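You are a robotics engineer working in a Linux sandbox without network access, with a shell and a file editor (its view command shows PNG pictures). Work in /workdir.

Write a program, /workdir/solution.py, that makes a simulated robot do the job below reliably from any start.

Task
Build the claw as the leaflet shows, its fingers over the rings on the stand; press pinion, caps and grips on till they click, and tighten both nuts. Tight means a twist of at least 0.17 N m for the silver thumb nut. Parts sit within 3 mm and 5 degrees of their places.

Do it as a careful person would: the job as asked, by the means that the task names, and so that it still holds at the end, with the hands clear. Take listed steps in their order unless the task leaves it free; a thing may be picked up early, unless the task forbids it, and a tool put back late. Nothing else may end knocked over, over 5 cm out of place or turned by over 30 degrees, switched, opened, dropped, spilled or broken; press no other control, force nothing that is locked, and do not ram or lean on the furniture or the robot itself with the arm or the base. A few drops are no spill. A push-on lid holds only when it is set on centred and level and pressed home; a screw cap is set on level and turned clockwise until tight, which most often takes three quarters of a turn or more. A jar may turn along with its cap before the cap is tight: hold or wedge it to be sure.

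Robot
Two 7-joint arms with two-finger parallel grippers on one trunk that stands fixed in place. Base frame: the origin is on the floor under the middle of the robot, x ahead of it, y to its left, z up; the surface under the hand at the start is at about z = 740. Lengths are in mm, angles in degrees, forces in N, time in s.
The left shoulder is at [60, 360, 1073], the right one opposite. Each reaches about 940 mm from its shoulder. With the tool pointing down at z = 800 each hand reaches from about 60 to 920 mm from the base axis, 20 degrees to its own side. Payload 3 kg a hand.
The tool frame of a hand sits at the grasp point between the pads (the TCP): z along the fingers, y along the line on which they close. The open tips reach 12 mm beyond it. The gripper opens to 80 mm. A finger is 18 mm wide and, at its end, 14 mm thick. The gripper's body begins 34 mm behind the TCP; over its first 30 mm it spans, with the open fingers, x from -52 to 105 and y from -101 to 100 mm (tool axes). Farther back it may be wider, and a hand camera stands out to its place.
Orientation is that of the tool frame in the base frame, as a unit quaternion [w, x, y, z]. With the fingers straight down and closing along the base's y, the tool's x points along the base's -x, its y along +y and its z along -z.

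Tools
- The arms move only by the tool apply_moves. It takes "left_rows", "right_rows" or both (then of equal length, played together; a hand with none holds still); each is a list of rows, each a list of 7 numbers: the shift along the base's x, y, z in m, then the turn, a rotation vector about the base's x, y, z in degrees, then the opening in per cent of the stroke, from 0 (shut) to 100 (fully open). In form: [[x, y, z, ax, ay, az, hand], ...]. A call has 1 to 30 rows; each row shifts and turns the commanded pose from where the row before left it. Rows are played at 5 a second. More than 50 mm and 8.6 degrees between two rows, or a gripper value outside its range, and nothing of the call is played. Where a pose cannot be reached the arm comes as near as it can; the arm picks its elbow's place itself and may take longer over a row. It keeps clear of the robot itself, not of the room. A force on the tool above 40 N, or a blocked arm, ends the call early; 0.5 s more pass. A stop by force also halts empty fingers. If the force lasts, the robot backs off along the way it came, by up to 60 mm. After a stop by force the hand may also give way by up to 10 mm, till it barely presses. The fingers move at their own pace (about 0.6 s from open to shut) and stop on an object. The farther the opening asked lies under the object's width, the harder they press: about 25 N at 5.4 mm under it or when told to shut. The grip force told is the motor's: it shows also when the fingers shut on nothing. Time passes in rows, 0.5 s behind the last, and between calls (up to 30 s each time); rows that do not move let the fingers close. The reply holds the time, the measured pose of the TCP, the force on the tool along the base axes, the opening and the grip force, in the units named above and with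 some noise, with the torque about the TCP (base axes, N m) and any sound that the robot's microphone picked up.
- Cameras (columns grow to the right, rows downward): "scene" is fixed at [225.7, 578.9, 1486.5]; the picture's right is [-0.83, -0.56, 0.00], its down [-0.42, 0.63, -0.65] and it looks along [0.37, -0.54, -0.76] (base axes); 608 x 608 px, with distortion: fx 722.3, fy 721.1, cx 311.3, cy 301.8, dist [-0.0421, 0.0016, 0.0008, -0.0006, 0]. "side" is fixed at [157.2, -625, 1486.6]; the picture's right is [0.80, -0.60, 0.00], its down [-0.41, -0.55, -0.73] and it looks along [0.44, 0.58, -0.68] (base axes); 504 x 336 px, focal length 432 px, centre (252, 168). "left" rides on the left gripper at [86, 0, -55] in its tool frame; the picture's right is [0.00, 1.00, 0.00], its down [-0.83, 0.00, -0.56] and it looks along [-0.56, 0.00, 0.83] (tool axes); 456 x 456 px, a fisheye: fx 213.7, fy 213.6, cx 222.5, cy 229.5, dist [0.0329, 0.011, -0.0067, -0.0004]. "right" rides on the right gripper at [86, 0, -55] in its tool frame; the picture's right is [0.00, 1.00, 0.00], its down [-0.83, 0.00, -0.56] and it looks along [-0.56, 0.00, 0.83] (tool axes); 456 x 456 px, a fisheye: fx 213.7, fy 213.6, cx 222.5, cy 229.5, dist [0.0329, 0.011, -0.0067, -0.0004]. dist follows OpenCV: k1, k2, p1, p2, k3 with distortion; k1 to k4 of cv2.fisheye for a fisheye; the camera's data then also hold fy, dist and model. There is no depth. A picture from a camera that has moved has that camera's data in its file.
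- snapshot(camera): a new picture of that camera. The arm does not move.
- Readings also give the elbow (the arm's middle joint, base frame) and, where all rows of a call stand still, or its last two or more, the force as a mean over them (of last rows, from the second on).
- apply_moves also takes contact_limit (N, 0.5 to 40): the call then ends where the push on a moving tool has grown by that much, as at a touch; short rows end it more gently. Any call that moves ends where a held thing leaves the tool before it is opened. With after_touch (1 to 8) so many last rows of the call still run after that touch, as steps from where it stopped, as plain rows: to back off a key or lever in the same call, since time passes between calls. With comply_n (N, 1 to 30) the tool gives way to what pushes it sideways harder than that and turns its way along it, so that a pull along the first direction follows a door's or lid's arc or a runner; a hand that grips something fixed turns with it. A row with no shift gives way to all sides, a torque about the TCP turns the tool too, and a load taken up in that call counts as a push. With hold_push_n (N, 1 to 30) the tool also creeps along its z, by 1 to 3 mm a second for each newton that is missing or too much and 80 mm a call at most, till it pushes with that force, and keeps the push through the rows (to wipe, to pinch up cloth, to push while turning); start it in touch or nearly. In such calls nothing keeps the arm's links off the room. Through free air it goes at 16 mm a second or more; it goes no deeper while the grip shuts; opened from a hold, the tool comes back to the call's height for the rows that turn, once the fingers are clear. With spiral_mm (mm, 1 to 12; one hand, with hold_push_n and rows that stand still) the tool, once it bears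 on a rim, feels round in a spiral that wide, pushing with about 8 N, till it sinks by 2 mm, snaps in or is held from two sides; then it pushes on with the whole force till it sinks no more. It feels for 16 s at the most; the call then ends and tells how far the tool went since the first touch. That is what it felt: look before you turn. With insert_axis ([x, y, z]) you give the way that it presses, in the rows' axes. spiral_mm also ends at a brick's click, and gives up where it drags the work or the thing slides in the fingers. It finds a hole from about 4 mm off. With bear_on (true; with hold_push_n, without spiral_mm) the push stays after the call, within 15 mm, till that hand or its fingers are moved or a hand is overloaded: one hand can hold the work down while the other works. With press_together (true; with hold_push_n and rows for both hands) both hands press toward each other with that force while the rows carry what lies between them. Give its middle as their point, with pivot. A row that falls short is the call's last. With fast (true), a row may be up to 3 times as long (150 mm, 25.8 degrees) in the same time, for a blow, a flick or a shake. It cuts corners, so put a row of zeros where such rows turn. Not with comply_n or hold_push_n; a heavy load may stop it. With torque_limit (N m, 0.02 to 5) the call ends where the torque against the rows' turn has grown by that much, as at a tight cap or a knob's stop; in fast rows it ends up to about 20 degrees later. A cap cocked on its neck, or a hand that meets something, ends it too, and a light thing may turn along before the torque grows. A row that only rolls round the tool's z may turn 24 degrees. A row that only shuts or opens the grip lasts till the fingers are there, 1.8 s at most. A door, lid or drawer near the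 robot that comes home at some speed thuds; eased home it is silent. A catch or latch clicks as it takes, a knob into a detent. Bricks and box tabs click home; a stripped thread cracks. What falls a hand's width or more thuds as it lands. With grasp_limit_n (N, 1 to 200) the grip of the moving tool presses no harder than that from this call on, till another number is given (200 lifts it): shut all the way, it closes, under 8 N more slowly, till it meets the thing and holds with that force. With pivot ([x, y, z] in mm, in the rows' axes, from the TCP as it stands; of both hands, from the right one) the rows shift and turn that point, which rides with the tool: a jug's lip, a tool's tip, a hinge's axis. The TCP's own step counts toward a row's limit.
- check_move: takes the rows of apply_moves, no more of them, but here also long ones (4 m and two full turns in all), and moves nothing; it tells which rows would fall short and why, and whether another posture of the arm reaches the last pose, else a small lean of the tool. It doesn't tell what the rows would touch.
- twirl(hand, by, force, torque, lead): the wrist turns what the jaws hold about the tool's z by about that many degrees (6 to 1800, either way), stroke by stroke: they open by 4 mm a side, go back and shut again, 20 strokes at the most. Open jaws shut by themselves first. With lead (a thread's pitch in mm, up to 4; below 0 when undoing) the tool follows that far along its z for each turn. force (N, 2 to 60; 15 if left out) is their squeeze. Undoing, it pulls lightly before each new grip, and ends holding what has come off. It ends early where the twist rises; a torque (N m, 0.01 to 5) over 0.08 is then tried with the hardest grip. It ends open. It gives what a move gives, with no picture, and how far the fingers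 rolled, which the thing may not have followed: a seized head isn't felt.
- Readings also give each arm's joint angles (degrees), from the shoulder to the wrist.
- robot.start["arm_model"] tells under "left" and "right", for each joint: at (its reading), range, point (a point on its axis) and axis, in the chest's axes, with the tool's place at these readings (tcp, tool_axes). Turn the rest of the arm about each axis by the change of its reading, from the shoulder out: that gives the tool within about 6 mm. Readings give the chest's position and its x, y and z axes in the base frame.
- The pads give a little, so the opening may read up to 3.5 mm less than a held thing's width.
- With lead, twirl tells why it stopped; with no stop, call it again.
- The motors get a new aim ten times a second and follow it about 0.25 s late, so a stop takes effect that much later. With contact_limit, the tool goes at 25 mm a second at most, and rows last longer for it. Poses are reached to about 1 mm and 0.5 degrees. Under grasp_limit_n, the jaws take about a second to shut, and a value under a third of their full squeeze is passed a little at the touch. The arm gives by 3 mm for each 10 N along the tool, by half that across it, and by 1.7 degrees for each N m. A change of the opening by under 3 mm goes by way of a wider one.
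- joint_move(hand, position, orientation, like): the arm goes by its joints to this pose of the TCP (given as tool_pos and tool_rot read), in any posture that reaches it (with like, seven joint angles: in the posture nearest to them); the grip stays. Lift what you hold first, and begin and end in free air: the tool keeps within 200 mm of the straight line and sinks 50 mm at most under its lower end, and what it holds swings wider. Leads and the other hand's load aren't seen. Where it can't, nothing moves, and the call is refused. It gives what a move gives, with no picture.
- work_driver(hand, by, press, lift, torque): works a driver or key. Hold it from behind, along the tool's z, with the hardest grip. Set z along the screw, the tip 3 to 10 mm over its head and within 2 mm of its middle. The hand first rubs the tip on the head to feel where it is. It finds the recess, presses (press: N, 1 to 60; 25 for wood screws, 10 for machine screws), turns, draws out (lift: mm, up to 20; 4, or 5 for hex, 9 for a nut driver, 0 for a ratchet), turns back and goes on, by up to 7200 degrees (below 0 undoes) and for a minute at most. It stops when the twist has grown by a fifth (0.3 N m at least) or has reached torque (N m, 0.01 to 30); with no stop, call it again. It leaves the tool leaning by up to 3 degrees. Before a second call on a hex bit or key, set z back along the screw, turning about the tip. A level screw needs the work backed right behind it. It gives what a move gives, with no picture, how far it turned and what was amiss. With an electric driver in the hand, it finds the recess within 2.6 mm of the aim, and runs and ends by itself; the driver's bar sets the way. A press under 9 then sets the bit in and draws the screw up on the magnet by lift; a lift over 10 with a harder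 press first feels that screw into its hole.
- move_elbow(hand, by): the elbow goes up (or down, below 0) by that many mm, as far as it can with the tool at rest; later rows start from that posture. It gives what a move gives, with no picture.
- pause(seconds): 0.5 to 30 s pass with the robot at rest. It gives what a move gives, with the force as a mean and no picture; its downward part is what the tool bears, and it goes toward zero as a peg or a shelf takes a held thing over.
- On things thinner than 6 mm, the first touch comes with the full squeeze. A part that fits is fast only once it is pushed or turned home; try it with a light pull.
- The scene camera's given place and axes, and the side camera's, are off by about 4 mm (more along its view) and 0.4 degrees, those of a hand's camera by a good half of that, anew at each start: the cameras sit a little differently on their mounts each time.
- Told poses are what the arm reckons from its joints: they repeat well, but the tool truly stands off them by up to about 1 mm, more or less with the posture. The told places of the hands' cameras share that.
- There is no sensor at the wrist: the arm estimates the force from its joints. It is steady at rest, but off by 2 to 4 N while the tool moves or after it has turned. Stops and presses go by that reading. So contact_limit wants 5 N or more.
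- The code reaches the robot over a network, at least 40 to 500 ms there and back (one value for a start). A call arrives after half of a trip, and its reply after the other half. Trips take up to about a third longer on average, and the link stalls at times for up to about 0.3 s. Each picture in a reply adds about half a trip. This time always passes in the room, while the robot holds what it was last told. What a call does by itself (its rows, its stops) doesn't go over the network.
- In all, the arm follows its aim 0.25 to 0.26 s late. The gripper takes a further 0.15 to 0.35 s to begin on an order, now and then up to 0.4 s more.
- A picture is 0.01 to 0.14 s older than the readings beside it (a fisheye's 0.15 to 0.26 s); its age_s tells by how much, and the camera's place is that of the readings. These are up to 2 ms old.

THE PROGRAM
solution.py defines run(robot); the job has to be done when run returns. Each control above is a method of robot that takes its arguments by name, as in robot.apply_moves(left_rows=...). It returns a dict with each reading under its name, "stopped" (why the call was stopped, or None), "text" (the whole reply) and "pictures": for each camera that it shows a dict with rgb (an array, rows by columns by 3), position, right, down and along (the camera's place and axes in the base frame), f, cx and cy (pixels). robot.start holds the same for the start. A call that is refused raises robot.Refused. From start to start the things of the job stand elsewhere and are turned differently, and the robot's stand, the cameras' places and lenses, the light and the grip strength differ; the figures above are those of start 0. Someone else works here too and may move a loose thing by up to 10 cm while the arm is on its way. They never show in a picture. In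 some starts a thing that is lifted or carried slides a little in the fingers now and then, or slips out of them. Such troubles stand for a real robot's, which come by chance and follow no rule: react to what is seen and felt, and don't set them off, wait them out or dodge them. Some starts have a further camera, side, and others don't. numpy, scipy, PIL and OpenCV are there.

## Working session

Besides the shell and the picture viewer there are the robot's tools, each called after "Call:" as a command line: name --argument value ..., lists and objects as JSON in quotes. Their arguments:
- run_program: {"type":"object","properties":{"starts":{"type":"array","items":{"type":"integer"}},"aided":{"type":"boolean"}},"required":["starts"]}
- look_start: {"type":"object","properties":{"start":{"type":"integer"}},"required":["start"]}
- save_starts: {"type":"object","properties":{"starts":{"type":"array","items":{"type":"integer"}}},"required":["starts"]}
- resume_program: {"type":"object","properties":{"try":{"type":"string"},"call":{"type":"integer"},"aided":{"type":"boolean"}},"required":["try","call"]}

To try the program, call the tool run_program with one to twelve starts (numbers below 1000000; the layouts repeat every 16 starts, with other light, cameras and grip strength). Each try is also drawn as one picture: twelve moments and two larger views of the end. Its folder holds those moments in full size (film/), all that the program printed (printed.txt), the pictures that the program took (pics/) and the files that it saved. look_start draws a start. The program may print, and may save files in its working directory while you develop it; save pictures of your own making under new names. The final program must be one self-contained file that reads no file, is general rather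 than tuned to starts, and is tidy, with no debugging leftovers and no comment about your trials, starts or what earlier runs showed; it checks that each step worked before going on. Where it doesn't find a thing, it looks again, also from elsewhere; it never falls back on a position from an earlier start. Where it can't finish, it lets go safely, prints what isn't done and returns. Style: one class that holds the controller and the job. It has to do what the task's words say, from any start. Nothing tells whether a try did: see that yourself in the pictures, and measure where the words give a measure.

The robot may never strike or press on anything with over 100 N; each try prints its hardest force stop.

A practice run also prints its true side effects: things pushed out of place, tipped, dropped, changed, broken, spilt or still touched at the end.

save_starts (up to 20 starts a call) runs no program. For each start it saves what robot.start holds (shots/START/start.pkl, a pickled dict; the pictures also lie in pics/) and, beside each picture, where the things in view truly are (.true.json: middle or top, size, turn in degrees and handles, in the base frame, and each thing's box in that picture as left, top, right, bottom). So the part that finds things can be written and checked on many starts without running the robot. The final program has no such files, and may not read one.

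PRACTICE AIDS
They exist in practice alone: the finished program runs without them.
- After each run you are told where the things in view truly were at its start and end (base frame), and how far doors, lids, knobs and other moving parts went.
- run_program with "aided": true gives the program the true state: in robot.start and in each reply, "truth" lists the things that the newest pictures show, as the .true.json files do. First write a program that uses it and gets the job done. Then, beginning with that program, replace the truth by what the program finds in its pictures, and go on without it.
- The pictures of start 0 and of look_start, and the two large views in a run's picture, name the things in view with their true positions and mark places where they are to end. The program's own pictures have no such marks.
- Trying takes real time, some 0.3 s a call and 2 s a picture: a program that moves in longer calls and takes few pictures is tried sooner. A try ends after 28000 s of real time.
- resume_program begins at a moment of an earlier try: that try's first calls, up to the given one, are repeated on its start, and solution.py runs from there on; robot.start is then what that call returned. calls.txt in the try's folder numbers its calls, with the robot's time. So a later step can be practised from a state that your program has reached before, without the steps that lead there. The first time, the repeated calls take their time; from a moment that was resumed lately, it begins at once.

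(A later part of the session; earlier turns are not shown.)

Call:
run_program --starts '[110,46,62,78,94,30,106,26]' --aided true

```text
start 110: the program crashed; ended at 45 s after 27 calls; force stops 0; side effects: none; picture: runs/026_start110/film.png
truly, at the start (base frame, mm): claw body middle [673.0, 90.0, 775.0], turned -90.0 degrees; blue servo middle [454.0, -2.0, 758.0], turned -9.0 degrees; geared arm middle [481.0, 308.0, 752.0], turned 111.0 degrees; straight link middle [755.0, 475.0, 752.0], turned 174.0 degrees; left claw finger middle [617.0, 262.0, 755.0], turned -6.0 degrees; short brass spacer middle [823.0, 67.0, 745.0], turned -58.0 degrees; geared arm middle [523.0, 405.0, 752.0], turned 30.0 degrees; straight link middle [729.0, 189.0, 752.0], turned 96.0 degrees; right claw finger middle [731.0, 273.0, 755.0], turned -90.0 degrees; short brass spacer middle [588.0, -50.0, 749.0], turned -127.0 degrees; claw cover middle [722.0, -184.0, 754.0], turned -90.0 degrees; red pinion middle [624.0, -320.0, 748.0], turned -151.0 degrees; push-on cap middle [527.0, 210.0, 746.0], turned 25.0 degrees; push-on cap middle [478.0, 112.0, 746.0], turned -24.0 degrees; rubber grip middle [712.0, -112.0, 753.0], turned -137.0 degrees; silver thumb nut middle [583.0, -153.0, 750.0], turned 8.0 degrees
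truly, at the end (base frame, mm): claw body middle [673.0, 90.0, 775.0], turned -90.0 degrees; blue servo middle [454.0, -2.0, 758.0], turned -9.0 degrees; geared arm middle [481.0, 308.0, 752.0], turned 111.0 degrees; straight link middle [755.0, 475.0, 752.0], turned 174.0 degrees; left claw finger middle [617.0, 262.0, 755.0], turned -6.0 degrees; short brass spacer middle [823.0, 67.0, 745.0], turned -58.0 degrees; geared arm middle [523.0, 405.0, 752.0], turned 30.0 degrees; straight link middle [729.0, 189.0, 752.0], turned 96.0 degrees; right claw finger middle [731.0, 273.0, 755.0], turned -90.0 degrees; short brass spacer middle [588.0, -50.0, 749.0], turned -127.0 degrees; claw cover middle [722.0, -184.0, 754.0], turned -90.0 degrees; red pinion middle [624.0, -320.0, 748.0], turned -151.0 degrees; push-on cap middle [527.0, 210.0, 746.0], turned 25.0 degrees; push-on cap middle [478.0, 112.0, 746.0], turned -24.0 degrees; rubber grip middle [712.0, -112.0, 753.0], turned -137.0 degrees; silver thumb nut middle [583.0, -153.0, 750.0], turned 8.0 degrees
Traceback (most recent call last):
  File "solution.py", line 2107, in run
    try: _run(_Spy(robot))
         ~~~~^^^^^^^^^^^^^
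  File "solution.py", line 2058, in run
    b.survey()
    ~~~~~~~~^^
  File "solution.py", line 1475, in survey
    self.calibrate(hand, own[hand])
    ~~~~~~~~~~~~~~^^^^^^^^^^^^^^^^^
  File "solution.py", line 1453, in calibrate
    note('mount', hand, untwist(inverse(MOUNT) @ mount), 'offset', shift)
    ~~~~^^^^^^^^^^^^^^^^^^^^^^^^^^^^^^^^^^^^^^^^^^^^^^^^^^^^^^^^^^^^^^^^^
  File "solution.py", line 2085, in note
    print(f'[{_N[0]} {_N[1]:.0f}s]', *[round(float(x), 2) if isinstance(x, (float, np.floating)) else x for x in a], file=_LOG, flush=True)
    ~~~~~^^^^^^^^^^^^^^^^^^^^^^^^^^^^^^^^^^^^^^^^^^^^^^^^^^^^^^^^^^^^^^^^^^^^^^^^^^^^^^^^^^^^^^^^^^^^^^^^^^^^^^^^^^^^^^^^^^^^^^^^^^^^^^^^^^
TypeError: print() got an unexpected keyword argument 'file'

During handling of the above exception, another exception occurred:

Traceback (most recent call last):
  File "solution.py", line 2109, in run
    finally: note('cpu', _time.process_time() - t)
             ~~~~^^^^^^^^^^^^^^^^^^^^^^^^^^^^^^^^^
  File "solution.py", line 2085, in note
    print(f'[{_N[0]} {_N[1]:.0f}s]', *[round(float(x), 2) if isinstance(x, (float, np.floating)) else x for x in a], file=_LOG, flush=True)
    ~~~~~^^^^^^^^^^^^^^^^^^^^^^^^^^^^^^^^^^^^^^^^^^^^^^^^^^^^^^^^^^^^^^^^^^^^^^^^^^^^^^^^^^^^^^^^^^^^^^^^^^^^^^^^^^^^^^^^^^^^^^^^^^^^^^^^^^
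TypeError: print() got an unexpected keyword argument 'file'

start 46: the program crashed; ended at 43 s after 27 calls; force stops 0; side effects: none; picture: runs/026_start46/film.png
truly, at the start (base frame, mm): claw body middle [673.0, 90.0, 775.0], turned -90.0 degrees; blue servo middle [454.0, -2.0, 758.0], turned -9.0 degrees; geared arm middle [481.0, 308.0, 752.0], turned 111.0 degrees; straight link middle [755.0, 475.0, 752.0], turned 174.0 degrees; left claw finger middle [617.0, 262.0, 755.0], turned -6.0 degrees; short brass spacer middle [823.0, 67.0, 745.0], turned -58.0 degrees; geared arm middle [523.0, 405.0, 752.0], turned 30.0 degrees; straight link middle [729.0, 189.0, 752.0], turned 96.0 degrees; right claw finger middle [731.0, 273.0, 755.0], turned -90.0 degrees; short brass spacer middle [588.0, -50.0, 749.0], turned -127.0 degrees; claw cover middle [722.0, -184.0, 754.0], turned -90.0 degrees; red pinion middle [624.0, -320.0, 748.0], turned -151.0 degrees; push-on cap middle [527.0, 210.0, 746.0], turned 25.0 degrees; push-on cap middle [478.0, 112.0, 746.0], turned -24.0 degrees; rubber grip middle [712.0, -112.0, 753.0], turned -137.0 degrees; silver thumb nut middle [583.0, -153.0, 750.0], turned 8.0 degrees
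truly, at the end (base frame, mm): claw body middle [673.0, 90.0, 775.0], turned -90.0 degrees; blue servo middle [454.0, -2.0, 758.0], turned -9.0 degrees; geared arm middle [481.0, 308.0, 752.0], turned 111.0 degrees; straight link middle [755.0, 475.0, 752.0], turned 174.0 degrees; left claw finger middle [617.0, 262.0, 755.0], turned -6.0 degrees; short brass spacer middle [823.0, 67.0, 745.0], turned -58.0 degrees; geared arm middle [523.0, 405.0, 752.0], turned 30.0 degrees; straight link middle [729.0, 189.0, 752.0], turned 96.0 degrees; right claw finger middle [731.0, 273.0, 755.0], turned -90.0 degrees; short brass spacer middle [588.0, -50.0, 749.0], turned -127.0 degrees; claw cover middle [722.0, -184.0, 754.0], turned -90.0 degrees; red pinion middle [624.0, -320.0, 748.0], turned -151.0 degrees; push-on cap middle [527.0, 210.0, 746.0], turned 25.0 degrees; push-on cap middle [478.0, 112.0, 746.0], turned -24.0 degrees; rubber grip middle [712.0, -112.0, 753.0], turned -137.0 degrees; silver thumb nut middle [583.0, -153.0, 750.0], turned 8.0 degrees
Traceback (most recent call last):
  File "solution.py", line 2107, in run
    try: _run(_Spy(robot))
         ~~~~^^^^^^^^^^^^^
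  File "solution.py", line 2058, in run
    b.survey()
    ~~~~~~~~^^
  File "solution.py", line 1475, in survey
    self.calibrate(hand, own[hand])
    ~~~~~~~~~~~~~~^^^^^^^^^^^^^^^^^
  File "solution.py", line 1453, in calibrate
    note('mount', hand, untwist(inverse(MOUNT) @ mount), 'offset', shift)
    ~~~~^^^^^^^^^^^^^^^^^^^^^^^^^^^^^^^^^^^^^^^^^^^^^^^^^^^^^^^^^^^^^^^^^
  File "solution.py", line 2085, in note
    print(f'[{_N[0]} {_N[1]:.0f}s]', *[round(float(x), 2) if isinstance(x, (float, np.floating)) else x for x in a], file=_LOG, flush=True)
    ~~~~~^^^^^^^^^^^^^^^^^^^^^^^^^^^^^^^^^^^^^^^^^^^^^^^^^^^^^^^^^^^^^^^^^^^^^^^^^^^^^^^^^^^^^^^^^^^^^^^^^^^^^^^^^^^^^^^^^^^^^^^^^^^^^^^^^^
TypeError: print() got an unexpected keyword argument 'file'

During handling of the above exception, another exception occurred:

Traceback (most recent call last):
  File "solution.py", line 2109, in run
    finally: note('cpu', _time.process_time() - t)
             ~~~~^^^^^^^^^^^^^^^^^^^^^^^^^^^^^^^^^
  File "solution.py", line 2085, in note
    print(f'[{_N[0]} {_N[1]:.0f}s]', *[round(float(x), 2) if isinstance(x, (float, np.floating)) else x for x in a], file=_LOG, flush=True)
    ~~~~~^^^^^^^^^^^^^^^^^^^^^^^^^^^^^^^^^^^^^^^^^^^^^^^^^^^^^^^^^^^^^^^^^^^^^^^^^^^^^^^^^^^^^^^^^^^^^^^^^^^^^^^^^^^^^^^^^^^^^^^^^^^^^^^^^^
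TypeError: print() got an unexpected keyword argument 'file'

start 62: the program crashed; ended at 41 s after 27 calls; force stops 0; side effects: none; picture: runs/026_start62/film.png
truly, at the start (base frame, mm): claw body middle [673.0, 90.0, 775.0], turned -90.0 degrees; blue servo middle [454.0, -1.0, 758.0], turned -9.0 degrees; geared arm middle [481.0, 308.0, 752.0], turned 111.0 degrees; straight link middle [755.0, 475.0, 752.0], turned 174.0 degrees; left claw finger middle [617.0, 263.0, 755.0], turned -6.0 degrees; geared arm middle [523.0, 406.0, 752.0], turned 30.0 degrees; straight link middle [729.0, 189.0, 752.0], turned 96.0 degrees; right claw finger middle [731.0, 273.0, 755.0], turned -90.0 degrees; short brass spacer middle [588.0, -50.0, 749.0], turned -127.0 degrees; claw cover middle [722.0, -184.0, 754.0], turned -90.0 degrees; red pinion middle [624.0, -319.0, 748.0], turned -151.0 degrees; push-on cap middle [527.0, 211.0, 746.0], turned 25.0 degrees; push-on cap middle [478.0, 112.0, 746.0], turned -24.0 degrees; rubber grip middle [712.0, -112.0, 753.0], turned -137.0 degrees; silver thumb nut middle [583.0, -153.0, 750.0], turned 8.0 degrees; push-on cap middle [520.0, 86.0, 746.0], turned 20.0 degrees
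truly, at the end (base frame, mm): claw body middle [673.0, 90.0, 775.0], turned -90.0 degrees; blue servo middle [454.0, -1.0, 758.0], turned -9.0 degrees; geared arm middle [481.0, 308.0, 752.0], turned 111.0 degrees; straight link middle [755.0, 475.0, 752.0], turned 174.0 degrees; left claw finger middle [617.0, 263.0, 755.0], turned -6.0 degrees; short brass spacer middle [823.0, 67.0, 745.0], turned -58.0 degrees; geared arm middle [523.0, 406.0, 752.0], turned 30.0 degrees; straight link middle [729.0, 189.0, 752.0], turned 96.0 degrees; right claw finger middle [731.0, 273.0, 755.0], turned -90.0 degrees; short brass spacer middle [588.0, -50.0, 749.0], turned -127.0 degrees; claw cover middle [722.0, -184.0, 754.0], turned -90.0 degrees; red pinion middle [624.0, -319.0, 748.0], turned -151.0 degrees; push-on cap middle [527.0, 211.0, 746.0], turned 25.0 degrees; push-on cap middle [478.0, 112.0, 746.0], turned -24.0 degrees; rubber grip middle [712.0, -112.0, 753.0], turned -137.0 degrees; silver thumb nut middle [583.0, -153.0, 750.0], turned 8.0 degrees
Traceback (most recent call last):
  File "solution.py", line 2107, in run
    try: _run(_Spy(robot))
         ~~~~^^^^^^^^^^^^^
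  File "solution.py", line 2058, in run
    b.survey()
    ~~~~~~~~^^
  File "solution.py", line 1475, in survey
    self.calibrate(hand, own[hand])
    ~~~~~~~~~~~~~~^^^^^^^^^^^^^^^^^
  File "solution.py", line 1453, in calibrate
    note('mount', hand, untwist(inverse(MOUNT) @ mount), 'offset', shift)
    ~~~~^^^^^^^^^^^^^^^^^^^^^^^^^^^^^^^^^^^^^^^^^^^^^^^^^^^^^^^^^^^^^^^^^
  File "solution.py", line 2085, in note
    print(f'[{_N[0]} {_N[1]:.0f}s]', *[round(float(x), 2) if isinstance(x, (float, np.floating)) else x for x in a], file=_LOG, flush=True)
    ~~~~~^^^^^^^^^^^^^^^^^^^^^^^^^^^^^^^^^^^^^^^^^^^^^^^^^^^^^^^^^^^^^^^^^^^^^^^^^^^^^^^^^^^^^^^^^^^^^^^^^^^^^^^^^^^^^^^^^^^^^^^^^^^^^^^^^^
TypeError: print() got an unexpected keyword argument 'file'

During handling of the above exception, another exception occurred:

Traceback (most recent call last):
  File "solution.py", line 2109, in run
    finally: note('cpu', _time.process_time() - t)
             ~~~~^^^^^^^^^^^^^^^^^^^^^^^^^^^^^^^^^
  File "solution.py", line 2085, in note
    print(f'[{_N[0]} {_N[1]:.0f}s]', *[round(float(x), 2) if isinstance(x, (float, np.floating)) else x for x in a], file=_LOG, flush=True)
    ~~~~~^^^^^^^^^^^^^^^^^^^^^^^^^^^^^^^^^^^^^^^^^^^^^^^^^^^^^^^^^^^^^^^^^^^^^^^^^^^^^^^^^^^^^^^^^^^^^^^^^^^^^^^^^^^^^^^^^^^^^^^^^^^^^^^^^^
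TypeError: print() got an unexpected keyword argument 'file'

start 78: the program crashed; ended at 46 s after 26 calls; force stops 0; side effects: none; picture: runs/026_start78/film.png
truly, at the start (base frame, mm): claw body middle [673.0, 90.0, 775.0], turned -90.0 degrees; blue servo middle [454.0, -2.0, 758.0], turned -9.0 degrees; geared arm middle [481.0, 308.0, 752.0], turned 111.0 degrees; straight link middle [755.0, 475.0, 752.0], turned 174.0 degrees; left claw finger middle [617.0, 262.0, 755.0], turned -6.0 degrees; short brass spacer middle [823.0, 67.0, 745.0], turned -58.0 degrees; geared arm middle [523.0, 405.0, 752.0], turned 30.0 degrees; straight link middle [729.0, 189.0, 752.0], turned 96.0 degrees; right claw finger middle [731.0, 273.0, 755.0], turned -90.0 degrees; short brass spacer middle [588.0, -50.0, 749.0], turned -127.0 degrees; claw cover middle [722.0, -184.0, 754.0], turned -90.0 degrees; red pinion middle [624.0, -320.0, 748.0], turned -151.0 degrees; push-on cap middle [527.0, 210.0, 746.0], turned 25.0 degrees; push-on cap middle [478.0, 112.0, 746.0], turned -24.0 degrees; rubber grip middle [712.0, -112.0, 753.0], turned -137.0 degrees; silver thumb nut middle [583.0, -153.0, 750.0], turned 8.0 degrees
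truly, at the end (base frame, mm): claw body middle [673.0, 90.0, 775.0], turned -90.0 degrees; blue servo middle [454.0, -2.0, 758.0], turned -9.0 degrees; geared arm middle [481.0, 308.0, 752.0], turned 111.0 degrees; straight link middle [755.0, 475.0, 752.0], turned 174.0 degrees; left claw finger middle [617.0, 262.0, 755.0], turned -6.0 degrees; short brass spacer middle [823.0, 67.0, 745.0], turned -58.0 degrees; geared arm middle [523.0, 405.0, 752.0], turned 30.0 degrees; straight link middle [729.0, 189.0, 752.0], turned 96.0 degrees; right claw finger middle [731.0, 273.0, 755.0], turned -90.0 degrees; short brass spacer middle [588.0, -50.0, 749.0], turned -127.0 degrees; claw cover middle [722.0, -184.0, 754.0], turned -90.0 degrees; red pinion middle [624.0, -320.0, 748.0], turned -151.0 degrees; push-on cap middle [527.0, 210.0, 746.0], turned 25.0 degrees; push-on cap middle [478.0, 112.0, 746.0], turned -24.0 degrees; rubber grip middle [712.0, -112.0, 753.0], turned -137.0 degrees; silver thumb nut middle [583.0, -153.0, 750.0], turned 8.0 degrees
Traceback (most recent call last):
  File "solution.py", line 2107, in run
    try: _run(_Spy(robot))
         ~~~~^^^^^^^^^^^^^
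  File "solution.py", line 2058, in run
    b.survey()
    ~~~~~~~~^^
  File "solution.py", line 1475, in survey
    self.calibrate(hand, own[hand])
    ~~~~~~~~~~~~~~^^^^^^^^^^^^^^^^^
  File "solution.py", line 1453, in calibrate
    note('mount', hand, untwist(inverse(MOUNT) @ mount), 'offset', shift)
    ~~~~^^^^^^^^^^^^^^^^^^^^^^^^^^^^^^^^^^^^^^^^^^^^^^^^^^^^^^^^^^^^^^^^^
  File "solution.py", line 2085, in note
    print(f'[{_N[0]} {_N[1]:.0f}s]', *[round(float(x), 2) if isinstance(x, (float, np.floating)) else x for x in a], file=_LOG, flush=True)
    ~~~~~^^^^^^^^^^^^^^^^^^^^^^^^^^^^^^^^^^^^^^^^^^^^^^^^^^^^^^^^^^^^^^^^^^^^^^^^^^^^^^^^^^^^^^^^^^^^^^^^^^^^^^^^^^^^^^^^^^^^^^^^^^^^^^^^^^
TypeError: print() got an unexpected keyword argument 'file'

During handling of the above exception, another exception occurred:

Traceback (most recent call last):
  File "solution.py", line 2109, in run
    finally: note('cpu', _time.process_time() - t)
             ~~~~^^^^^^^^^^^^^^^^^^^^^^^^^^^^^^^^^
  File "solution.py", line 2085, in note
    print(f'[{_N[0]} {_N[1]:.0f}s]', *[round(float(x), 2) if isinstance(x, (float, np.floating)) else x for x in a], file=_LOG, flush=True)
    ~~~~~^^^^^^^^^^^^^^^^^^^^^^^^^^^^^^^^^^^^^^^^^^^^^^^^^^^^^^^^^^^^^^^^^^^^^^^^^^^^^^^^^^^^^^^^^^^^^^^^^^^^^^^^^^^^^^^^^^^^^^^^^^^^^^^^^^
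TypeError: print() got an unexpected keyword argument 'file'

start 94: the program crashed; ended at 40 s after 27 calls; force stops 0; side effects: none; picture: runs/026_start94/film.png
truly, at the start (base frame, mm): claw body middle [673.0, 90.0, 775.0], turned -90.0 degrees; blue servo middle [454.0, -1.0, 758.0], turned -9.0 degrees; geared arm middle [481.0, 308.0, 752.0], turned 111.0 degrees; straight link middle [755.0, 475.0, 752.0], turned 174.0 degrees; left claw finger middle [617.0, 263.0, 755.0], turned -6.0 degrees; short brass spacer middle [823.0, 67.0, 745.0], turned -58.0 degrees; geared arm middle [523.0, 406.0, 752.0], turned 30.0 degrees; straight link middle [729.0, 189.0, 752.0], turned 96.0 degrees; right claw finger middle [731.0, 273.0, 755.0], turned -90.0 degrees; short brass spacer middle [588.0, -50.0, 749.0], turned -127.0 degrees; claw cover middle [722.0, -184.0, 754.0], turned -90.0 degrees; red pinion middle [624.0, -319.0, 748.0], turned -151.0 degrees; push-on cap middle [527.0, 211.0, 746.0], turned 25.0 degrees; push-on cap middle [478.0, 112.0, 746.0], turned -24.0 degrees; rubber grip middle [712.0, -112.0, 753.0], turned -137.0 degrees; silver thumb nut middle [583.0, -153.0, 750.0], turned 8.0 degrees
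truly, at the end (base frame, mm): claw body middle [673.0, 90.0, 775.0], turned -90.0 degrees; blue servo middle [454.0, -1.0, 758.0], turned -9.0 degrees; geared arm middle [481.0, 308.0, 752.0], turned 111.0 degrees; straight link middle [755.0, 475.0, 752.0], turned 174.0 degrees; left claw finger middle [617.0, 263.0, 755.0], turned -6.0 degrees; short brass spacer middle [823.0, 67.0, 745.0], turned -58.0 degrees; geared arm middle [523.0, 406.0, 752.0], turned 30.0 degrees; straight link middle [729.0, 189.0, 752.0], turned 96.0 degrees; right claw finger middle [731.0, 273.0, 755.0], turned -90.0 degrees; short brass spacer middle [588.0, -50.0, 749.0], turned -127.0 degrees; claw cover middle [722.0, -184.0, 754.0], turned -90.0 degrees; red pinion middle [624.0, -319.0, 748.0], turned -151.0 degrees; push-on cap middle [527.0, 211.0, 746.0], turned 25.0 degrees; push-on cap middle [478.0, 112.0, 746.0], turned -24.0 degrees; rubber grip middle [712.0, -112.0, 753.0], turned -137.0 degrees; silver thumb nut middle [583.0, -153.0, 750.0], turned 8.0 degrees
Traceback (most recent call last):
  File "solution.py", line 2107, in run
    try: _run(_Spy(robot))
         ~~~~^^^^^^^^^^^^^
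  File "solution.py", line 2058, in run
    b.survey()
    ~~~~~~~~^^
  File "solution.py", line 1475, in survey
    self.calibrate(hand, own[hand])
    ~~~~~~~~~~~~~~^^^^^^^^^^^^^^^^^
  File "solution.py", line 1453, in calibrate
    note('mount', hand, untwist(inverse(MOUNT) @ mount), 'offset', shift)
    ~~~~^^^^^^^^^^^^^^^^^^^^^^^^^^^^^^^^^^^^^^^^^^^^^^^^^^^^^^^^^^^^^^^^^
  File "solution.py", line 2085, in note
    print(f'[{_N[0]} {_N[1]:.0f}s]', *[round(float(x), 2) if isinstance(x, (float, np.floating)) else x for x in a], file=_LOG, flush=True)
    ~~~~~^^^^^^^^^^^^^^^^^^^^^^^^^^^^^^^^^^^^^^^^^^^^^^^^^^^^^^^^^^^^^^^^^^^^^^^^^^^^^^^^^^^^^^^^^^^^^^^^^^^^^^^^^^^^^^^^^^^^^^^^^^^^^^^^^^
TypeError: print() got an unexpected keyword argument 'file'

During handling of the above exception, another exception occurred:

Traceback (most recent call last):
  File "solution.py", line 2109, in run
    finally: note('cpu', _time.process_time() - t)
             ~~~~^^^^^^^^^^^^^^^^^^^^^^^^^^^^^^^^^
  File "solution.py", line 2085, in note
    print(f'[{_N[0]} {_N[1]:.0f}s]', *[round(float(x), 2) if isinstance(x, (float, np.floating)) else x for x in a], file=_LOG, flush=True)
    ~~~~~^^^^^^^^^^^^^^^^^^^^^^^^^^^^^^^^^^^^^^^^^^^^^^^^^^^^^^^^^^^^^^^^^^^^^^^^^^^^^^^^^^^^^^^^^^^^^^^^^^^^^^^^^^^^^^^^^^^^^^^^^^^^^^^^^^
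TypeError: print() got an unexpected keyword argument 'file'

start 30: the program crashed; ended at 43 s after 27 calls; force stops 0; side effects: none; picture: runs/026_start30/film.png
truly, at the start (base frame, mm): claw body middle [673.0, 90.0, 775.0], turned -90.0 degrees; blue servo middle [454.0, -1.0, 758.0], turned -9.0 degrees; geared arm middle [481.0, 308.0, 752.0], turned 111.0 degrees; straight link middle [755.0, 475.0, 752.0], turned 174.0 degrees; left claw finger middle [617.0, 263.0, 755.0], turned -6.0 degrees; short brass spacer middle [823.0, 67.0, 745.0], turned -58.0 degrees; geared arm middle [523.0, 406.0, 752.0], turned 30.0 degrees; straight link middle [729.0, 189.0, 752.0], turned 96.0 degrees; right claw finger middle [731.0, 273.0, 755.0], turned -90.0 degrees; short brass spacer middle [588.0, -50.0, 749.0], turned -127.0 degrees; claw cover middle [722.0, -184.0, 754.0], turned -90.0 degrees; red pinion middle [624.0, -319.0, 748.0], turned -151.0 degrees; push-on cap middle [527.0, 211.0, 746.0], turned 25.0 degrees; push-on cap middle [478.0, 112.0, 746.0], turned -24.0 degrees; rubber grip middle [712.0, -112.0, 753.0], turned -137.0 degrees; silver thumb nut middle [583.0, -153.0, 750.0], turned 8.0 degrees
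truly, at the end (base frame, mm): claw body middle [673.0, 90.0, 775.0], turned -90.0 degrees; blue servo middle [454.0, -1.0, 758.0], turned -9.0 degrees; geared arm middle [481.0, 308.0, 752.0], turned 111.0 degrees; straight link middle [755.0, 475.0, 752.0], turned 174.0 degrees; left claw finger middle [617.0, 263.0, 755.0], turned -6.0 degrees; short brass spacer middle [823.0, 67.0, 745.0], turned -58.0 degrees; geared arm middle [523.0, 406.0, 752.0], turned 30.0 degrees; straight link middle [729.0, 189.0, 752.0], turned 96.0 degrees; right claw finger middle [731.0, 273.0, 755.0], turned -90.0 degrees; short brass spacer middle [588.0, -50.0, 749.0], turned -127.0 degrees; claw cover middle [722.0, -184.0, 754.0], turned -90.0 degrees; red pinion middle [624.0, -319.0, 748.0], turned -151.0 degrees; push-on cap middle [527.0, 211.0, 746.0], turned 25.0 degrees; push-on cap middle [478.0, 112.0, 746.0], turned -24.0 degrees; rubber grip middle [712.0, -112.0, 753.0], turned -137.0 degrees; silver thumb nut middle [583.0, -153.0, 750.0], turned 8.0 degrees
Traceback (most recent call last):
  File "solution.py", line 2107, in run
    try: _run(_Spy(robot))
         ~~~~^^^^^^^^^^^^^
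  File "solution.py", line 2058, in run
    b.survey()
    ~~~~~~~~^^
  File "solution.py", line 1475, in survey
    self.calibrate(hand, own[hand])
    ~~~~~~~~~~~~~~^^^^^^^^^^^^^^^^^
  File "solution.py", line 1453, in calibrate
    note('mount', hand, untwist(inverse(MOUNT) @ mount), 'offset', shift)
    ~~~~^^^^^^^^^^^^^^^^^^^^^^^^^^^^^^^^^^^^^^^^^^^^^^^^^^^^^^^^^^^^^^^^^
  File "solution.py", line 2085, in note
    print(f'[{_N[0]} {_N[1]:.0f}s]', *[round(float(x), 2) if isinstance(x, (float, np.floating)) else x for x in a], file=_LOG, flush=True)
    ~~~~~^^^^^^^^^^^^^^^^^^^^^^^^^^^^^^^^^^^^^^^^^^^^^^^^^^^^^^^^^^^^^^^^^^^^^^^^^^^^^^^^^^^^^^^^^^^^^^^^^^^^^^^^^^^^^^^^^^^^^^^^^^^^^^^^^^
TypeError: print() got an unexpected keyword argument 'file'

During handling of the above exception, another exception occurred:

Traceback (most recent call last):
  File "solution.py", line 2109, in run
    finally: note('cpu', _time.process_time() - t)
             ~~~~^^^^^^^^^^^^^^^^^^^^^^^^^^^^^^^^^
  File "solution.py", line 2085, in note
    print(f'[{_N[0]} {_N[1]:.0f}s]', *[round(float(x), 2) if isinstance(x, (float, np.floating)) else x for x in a], file=_LOG, flush=True)
    ~~~~~^^^^^^^^^^^^^^^^^^^^^^^^^^^^^^^^^^^^^^^^^^^^^^^^^^^^^^^^^^^^^^^^^^^^^^^^^^^^^^^^^^^^^^^^^^^^^^^^^^^^^^^^^^^^^^^^^^^^^^^^^^^^^^^^^^
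TypeError: print() got an unexpected keyword argument 'file'

start 106: the program crashed; ended at 46 s after 27 calls; force stops 0; side effects: none; picture: runs/026_start106/film.png
truly, at the start (base frame, mm): claw body middle [794.0, 34.0, 775.0], turned -90.0 degrees; blue servo middle [934.0, -275.0, 758.0], turned -76.0 degrees; geared arm middle [662.0, 420.0, 752.0], turned 24.0 degrees; straight link middle [604.0, 53.0, 752.0], turned -116.0 degrees; left claw finger middle [844.0, 244.0, 755.0], turned 84.0 degrees; short brass spacer middle [679.0, -333.0, 745.0], turned -170.0 degrees; geared arm middle [712.0, 262.0, 756.0], turned -90.0 degrees; straight link middle [700.0, 320.0, 756.0], turned 95.0 degrees; right claw finger middle [546.0, 238.0, 751.0], turned -25.0 degrees; short brass spacer middle [540.0, -214.0, 745.0], turned 80.0 degrees; claw cover middle [822.0, -234.0, 754.0], turned -90.0 degrees; red pinion middle [888.0, 168.0, 752.0], turned -113.0 degrees; push-on cap middle [794.0, 135.0, 746.0], turned -52.0 degrees; push-on cap middle [775.0, -139.0, 750.0], turned -124.0 degrees; rubber grip middle [788.0, 188.0, 753.0], turned 134.0 degrees; silver thumb nut middle [747.0, -322.0, 746.0], turned -108.0 degrees
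truly, at the end (base frame, mm): claw body middle [794.0, 34.0, 775.0], turned -90.0 degrees; blue servo middle [934.0, -275.0, 758.0], turned -76.0 degrees; geared arm middle [662.0, 420.0, 752.0], turned 24.0 degrees; straight link middle [604.0, 53.0, 752.0], turned -116.0 degrees; left claw finger middle [844.0, 244.0, 755.0], turned 84.0 degrees; short brass spacer middle [679.0, -333.0, 745.0], turned -170.0 degrees; geared arm middle [712.0, 262.0, 756.0], turned -90.0 degrees; straight link middle [700.0, 320.0, 756.0], turned 95.0 degrees; right claw finger middle [546.0, 238.0, 751.0], turned -25.0 degrees; short brass spacer middle [540.0, -214.0, 745.0], turned 80.0 degrees; claw cover middle [822.0, -234.0, 754.0], turned -90.0 degrees; red pinion middle [888.0, 168.0, 752.0], turned -113.0 degrees; push-on cap middle [794.0, 135.0, 746.0], turned -52.0 degrees; push-on cap middle [775.0, -139.0, 750.0], turned -124.0 degrees; rubber grip middle [788.0, 188.0, 753.0], turned 134.0 degrees; silver thumb nut middle [747.0, -322.0, 746.0], turned -108.0 degrees
Traceback (most recent call last):
  File "solution.py", line 2107, in run
    try: _run(_Spy(robot))
         ~~~~^^^^^^^^^^^^^
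  File "solution.py", line 2058, in run
    b.survey()
    ~~~~~~~~^^
  File "solution.py", line 1475, in survey
    self.calibrate(hand, own[hand])
    ~~~~~~~~~~~~~~^^^^^^^^^^^^^^^^^
  File "solution.py", line 1453, in calibrate
    note('mount', hand, untwist(inverse(MOUNT) @ mount), 'offset', shift)
    ~~~~^^^^^^^^^^^^^^^^^^^^^^^^^^^^^^^^^^^^^^^^^^^^^^^^^^^^^^^^^^^^^^^^^
  File "solution.py", line 2085, in note
    print(f'[{_N[0]} {_N[1]:.0f}s]', *[round(float(x), 2) if isinstance(x, (float, np.floating)) else x for x in a], file=_LOG, flush=True)
    ~~~~~^^^^^^^^^^^^^^^^^^^^^^^^^^^^^^^^^^^^^^^^^^^^^^^^^^^^^^^^^^^^^^^^^^^^^^^^^^^^^^^^^^^^^^^^^^^^^^^^^^^^^^^^^^^^^^^^^^^^^^^^^^^^^^^^^^
TypeError: print() got an unexpected keyword argument 'file'

During handling of the above exception, another exception occurred:

Traceback (most recent call last):
  File "solution.py", line 2109, in run
    finally: note('cpu', _time.process_time() - t)
             ~~~~^^^^^^^^^^^^^^^^^^^^^^^^^^^^^^^^^
  File "solution.py", line 2085, in note
    print(f'[{_N[0]} {_N[1]:.0f}s]', *[round(float(x), 2) if isinstance(x, (float, np.floating)) else x for x in a], file=_LOG, flush=True)
    ~~~~~^^^^^^^^^^^^^^^^^^^^^^^^^^^^^^^^^^^^^^^^^^^^^^^^^^^^^^^^^^^^^^^^^^^^^^^^^^^^^^^^^^^^^^^^^^^^^^^^^^^^^^^^^^^^^^^^^^^^^^^^^^^^^^^^^^
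TypeError: print() got an unexpected keyword argument 'file'

start 26: the program crashed; ended at 42 s after 27 calls; force stops 0; side effects: none; picture: runs/026_start26/film.png
truly, at the start (base frame, mm): claw body middle [794.0, 34.0, 775.0], turned -90.0 degrees; blue servo middle [934.0, -275.0, 758.0], turned -76.0 degrees; geared arm middle [662.0, 420.0, 752.0], turned 24.0 degrees; straight link middle [604.0, 53.0, 752.0], turned -116.0 degrees; left claw finger middle [844.0, 244.0, 755.0], turned 84.0 degrees; short brass spacer middle [679.0, -332.0, 745.0], turned -170.0 degrees; geared arm middle [712.0, 262.0, 756.0], turned -90.0 degrees; straight link middle [700.0, 320.0, 756.0], turned 95.0 degrees; right claw finger middle [546.0, 238.0, 751.0], turned -25.0 degrees; short brass spacer middle [540.0, -214.0, 745.0], turned 80.0 degrees; claw cover middle [822.0, -234.0, 754.0], turned -90.0 degrees; red pinion middle [888.0, 168.0, 752.0], turned -113.0 degrees; push-on cap middle [794.0, 136.0, 746.0], turned -52.0 degrees; push-on cap middle [775.0, -139.0, 750.0], turned -124.0 degrees; rubber grip middle [788.0, 188.0, 753.0], turned 134.0 degrees; silver thumb nut middle [747.0, -322.0, 746.0], turned -108.0 degrees
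truly, at the end (base frame, mm): claw body middle [794.0, 34.0, 775.0], turned -90.0 degrees; blue servo middle [934.0, -275.0, 758.0], turned -76.0 degrees; geared arm middle [662.0, 420.0, 752.0], turned 24.0 degrees; straight link middle [604.0, 53.0, 752.0], turned -116.0 degrees; left claw finger middle [844.0, 244.0, 755.0], turned 84.0 degrees; short brass spacer middle [679.0, -332.0, 745.0], turned -170.0 degrees; geared arm middle [712.0, 262.0, 756.0], turned -90.0 degrees; straight link middle [700.0, 320.0, 756.0], turned 95.0 degrees; right claw finger middle [546.0, 238.0, 751.0], turned -25.0 degrees; short brass spacer middle [540.0, -214.0, 745.0], turned 80.0 degrees; claw cover middle [822.0, -234.0, 754.0], turned -90.0 degrees; red pinion middle [888.0, 168.0, 752.0], turned -113.0 degrees; push-on cap middle [794.0, 136.0, 746.0], turned -52.0 degrees; push-on cap middle [775.0, -139.0, 750.0], turned -124.0 degrees; rubber grip middle [788.0, 188.0, 753.0], turned 134.0 degrees; silver thumb nut middle [747.0, -322.0, 746.0], turned -108.0 degrees
Traceback (most recent call last):
  File "solution.py", line 2107, in run
    try: _run(_Spy(robot))
         ~~~~^^^^^^^^^^^^^
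  File "solution.py", line 2058, in run
    b.survey()
    ~~~~~~~~^^
  File "solution.py", line 1475, in survey
    self.calibrate(hand, own[hand])
    ~~~~~~~~~~~~~~^^^^^^^^^^^^^^^^^
  File "solution.py", line 1453, in calibrate
    note('mount', hand, untwist(inverse(MOUNT) @ mount), 'offset', shift)
    ~~~~^^^^^^^^^^^^^^^^^^^^^^^^^^^^^^^^^^^^^^^^^^^^^^^^^^^^^^^^^^^^^^^^^
  File "solution.py", line 2085, in note
    print(f'[{_N[0]} {_N[1]:.0f}s]', *[round(float(x), 2) if isinstance(x, (float, np.floating)) else x for x in a], file=_LOG, flush=True)
    ~~~~~^^^^^^^^^^^^^^^^^^^^^^^^^^^^^^^^^^^^^^^^^^^^^^^^^^^^^^^^^^^^^^^^^^^^^^^^^^^^^^^^^^^^^^^^^^^^^^^^^^^^^^^^^^^^^^^^^^^^^^^^^^^^^^^^^^
TypeError: print() got an unexpected keyword argument 'file'

During handling of the above exception, another exception occurred:

Traceback (most recent call last):
  File "solution.py", line 2109, in run
    finally: note('cpu', _time.process_time() - t)
             ~~~~^^^^^^^^^^^^^^^^^^^^^^^^^^^^^^^^^
  File "solution.py", line 2085, in note
    print(f'[{_N[0]} {_N[1]:.0f}s]', *[round(float(x), 2) if isinstance(x, (float, np.floating)) else x for x in a], file=_LOG, flush=True)
    ~~~~~^^^^^^^^^^^^^^^^^^^^^^^^^^^^^^^^^^^^^^^^^^^^^^^^^^^^^^^^^^^^^^^^^^^^^^^^^^^^^^^^^^^^^^^^^^^^^^^^^^^^^^^^^^^^^^^^^^^^^^^^^^^^^^^^^^
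TypeError: print() got an unexpected keyword argument 'file'
```

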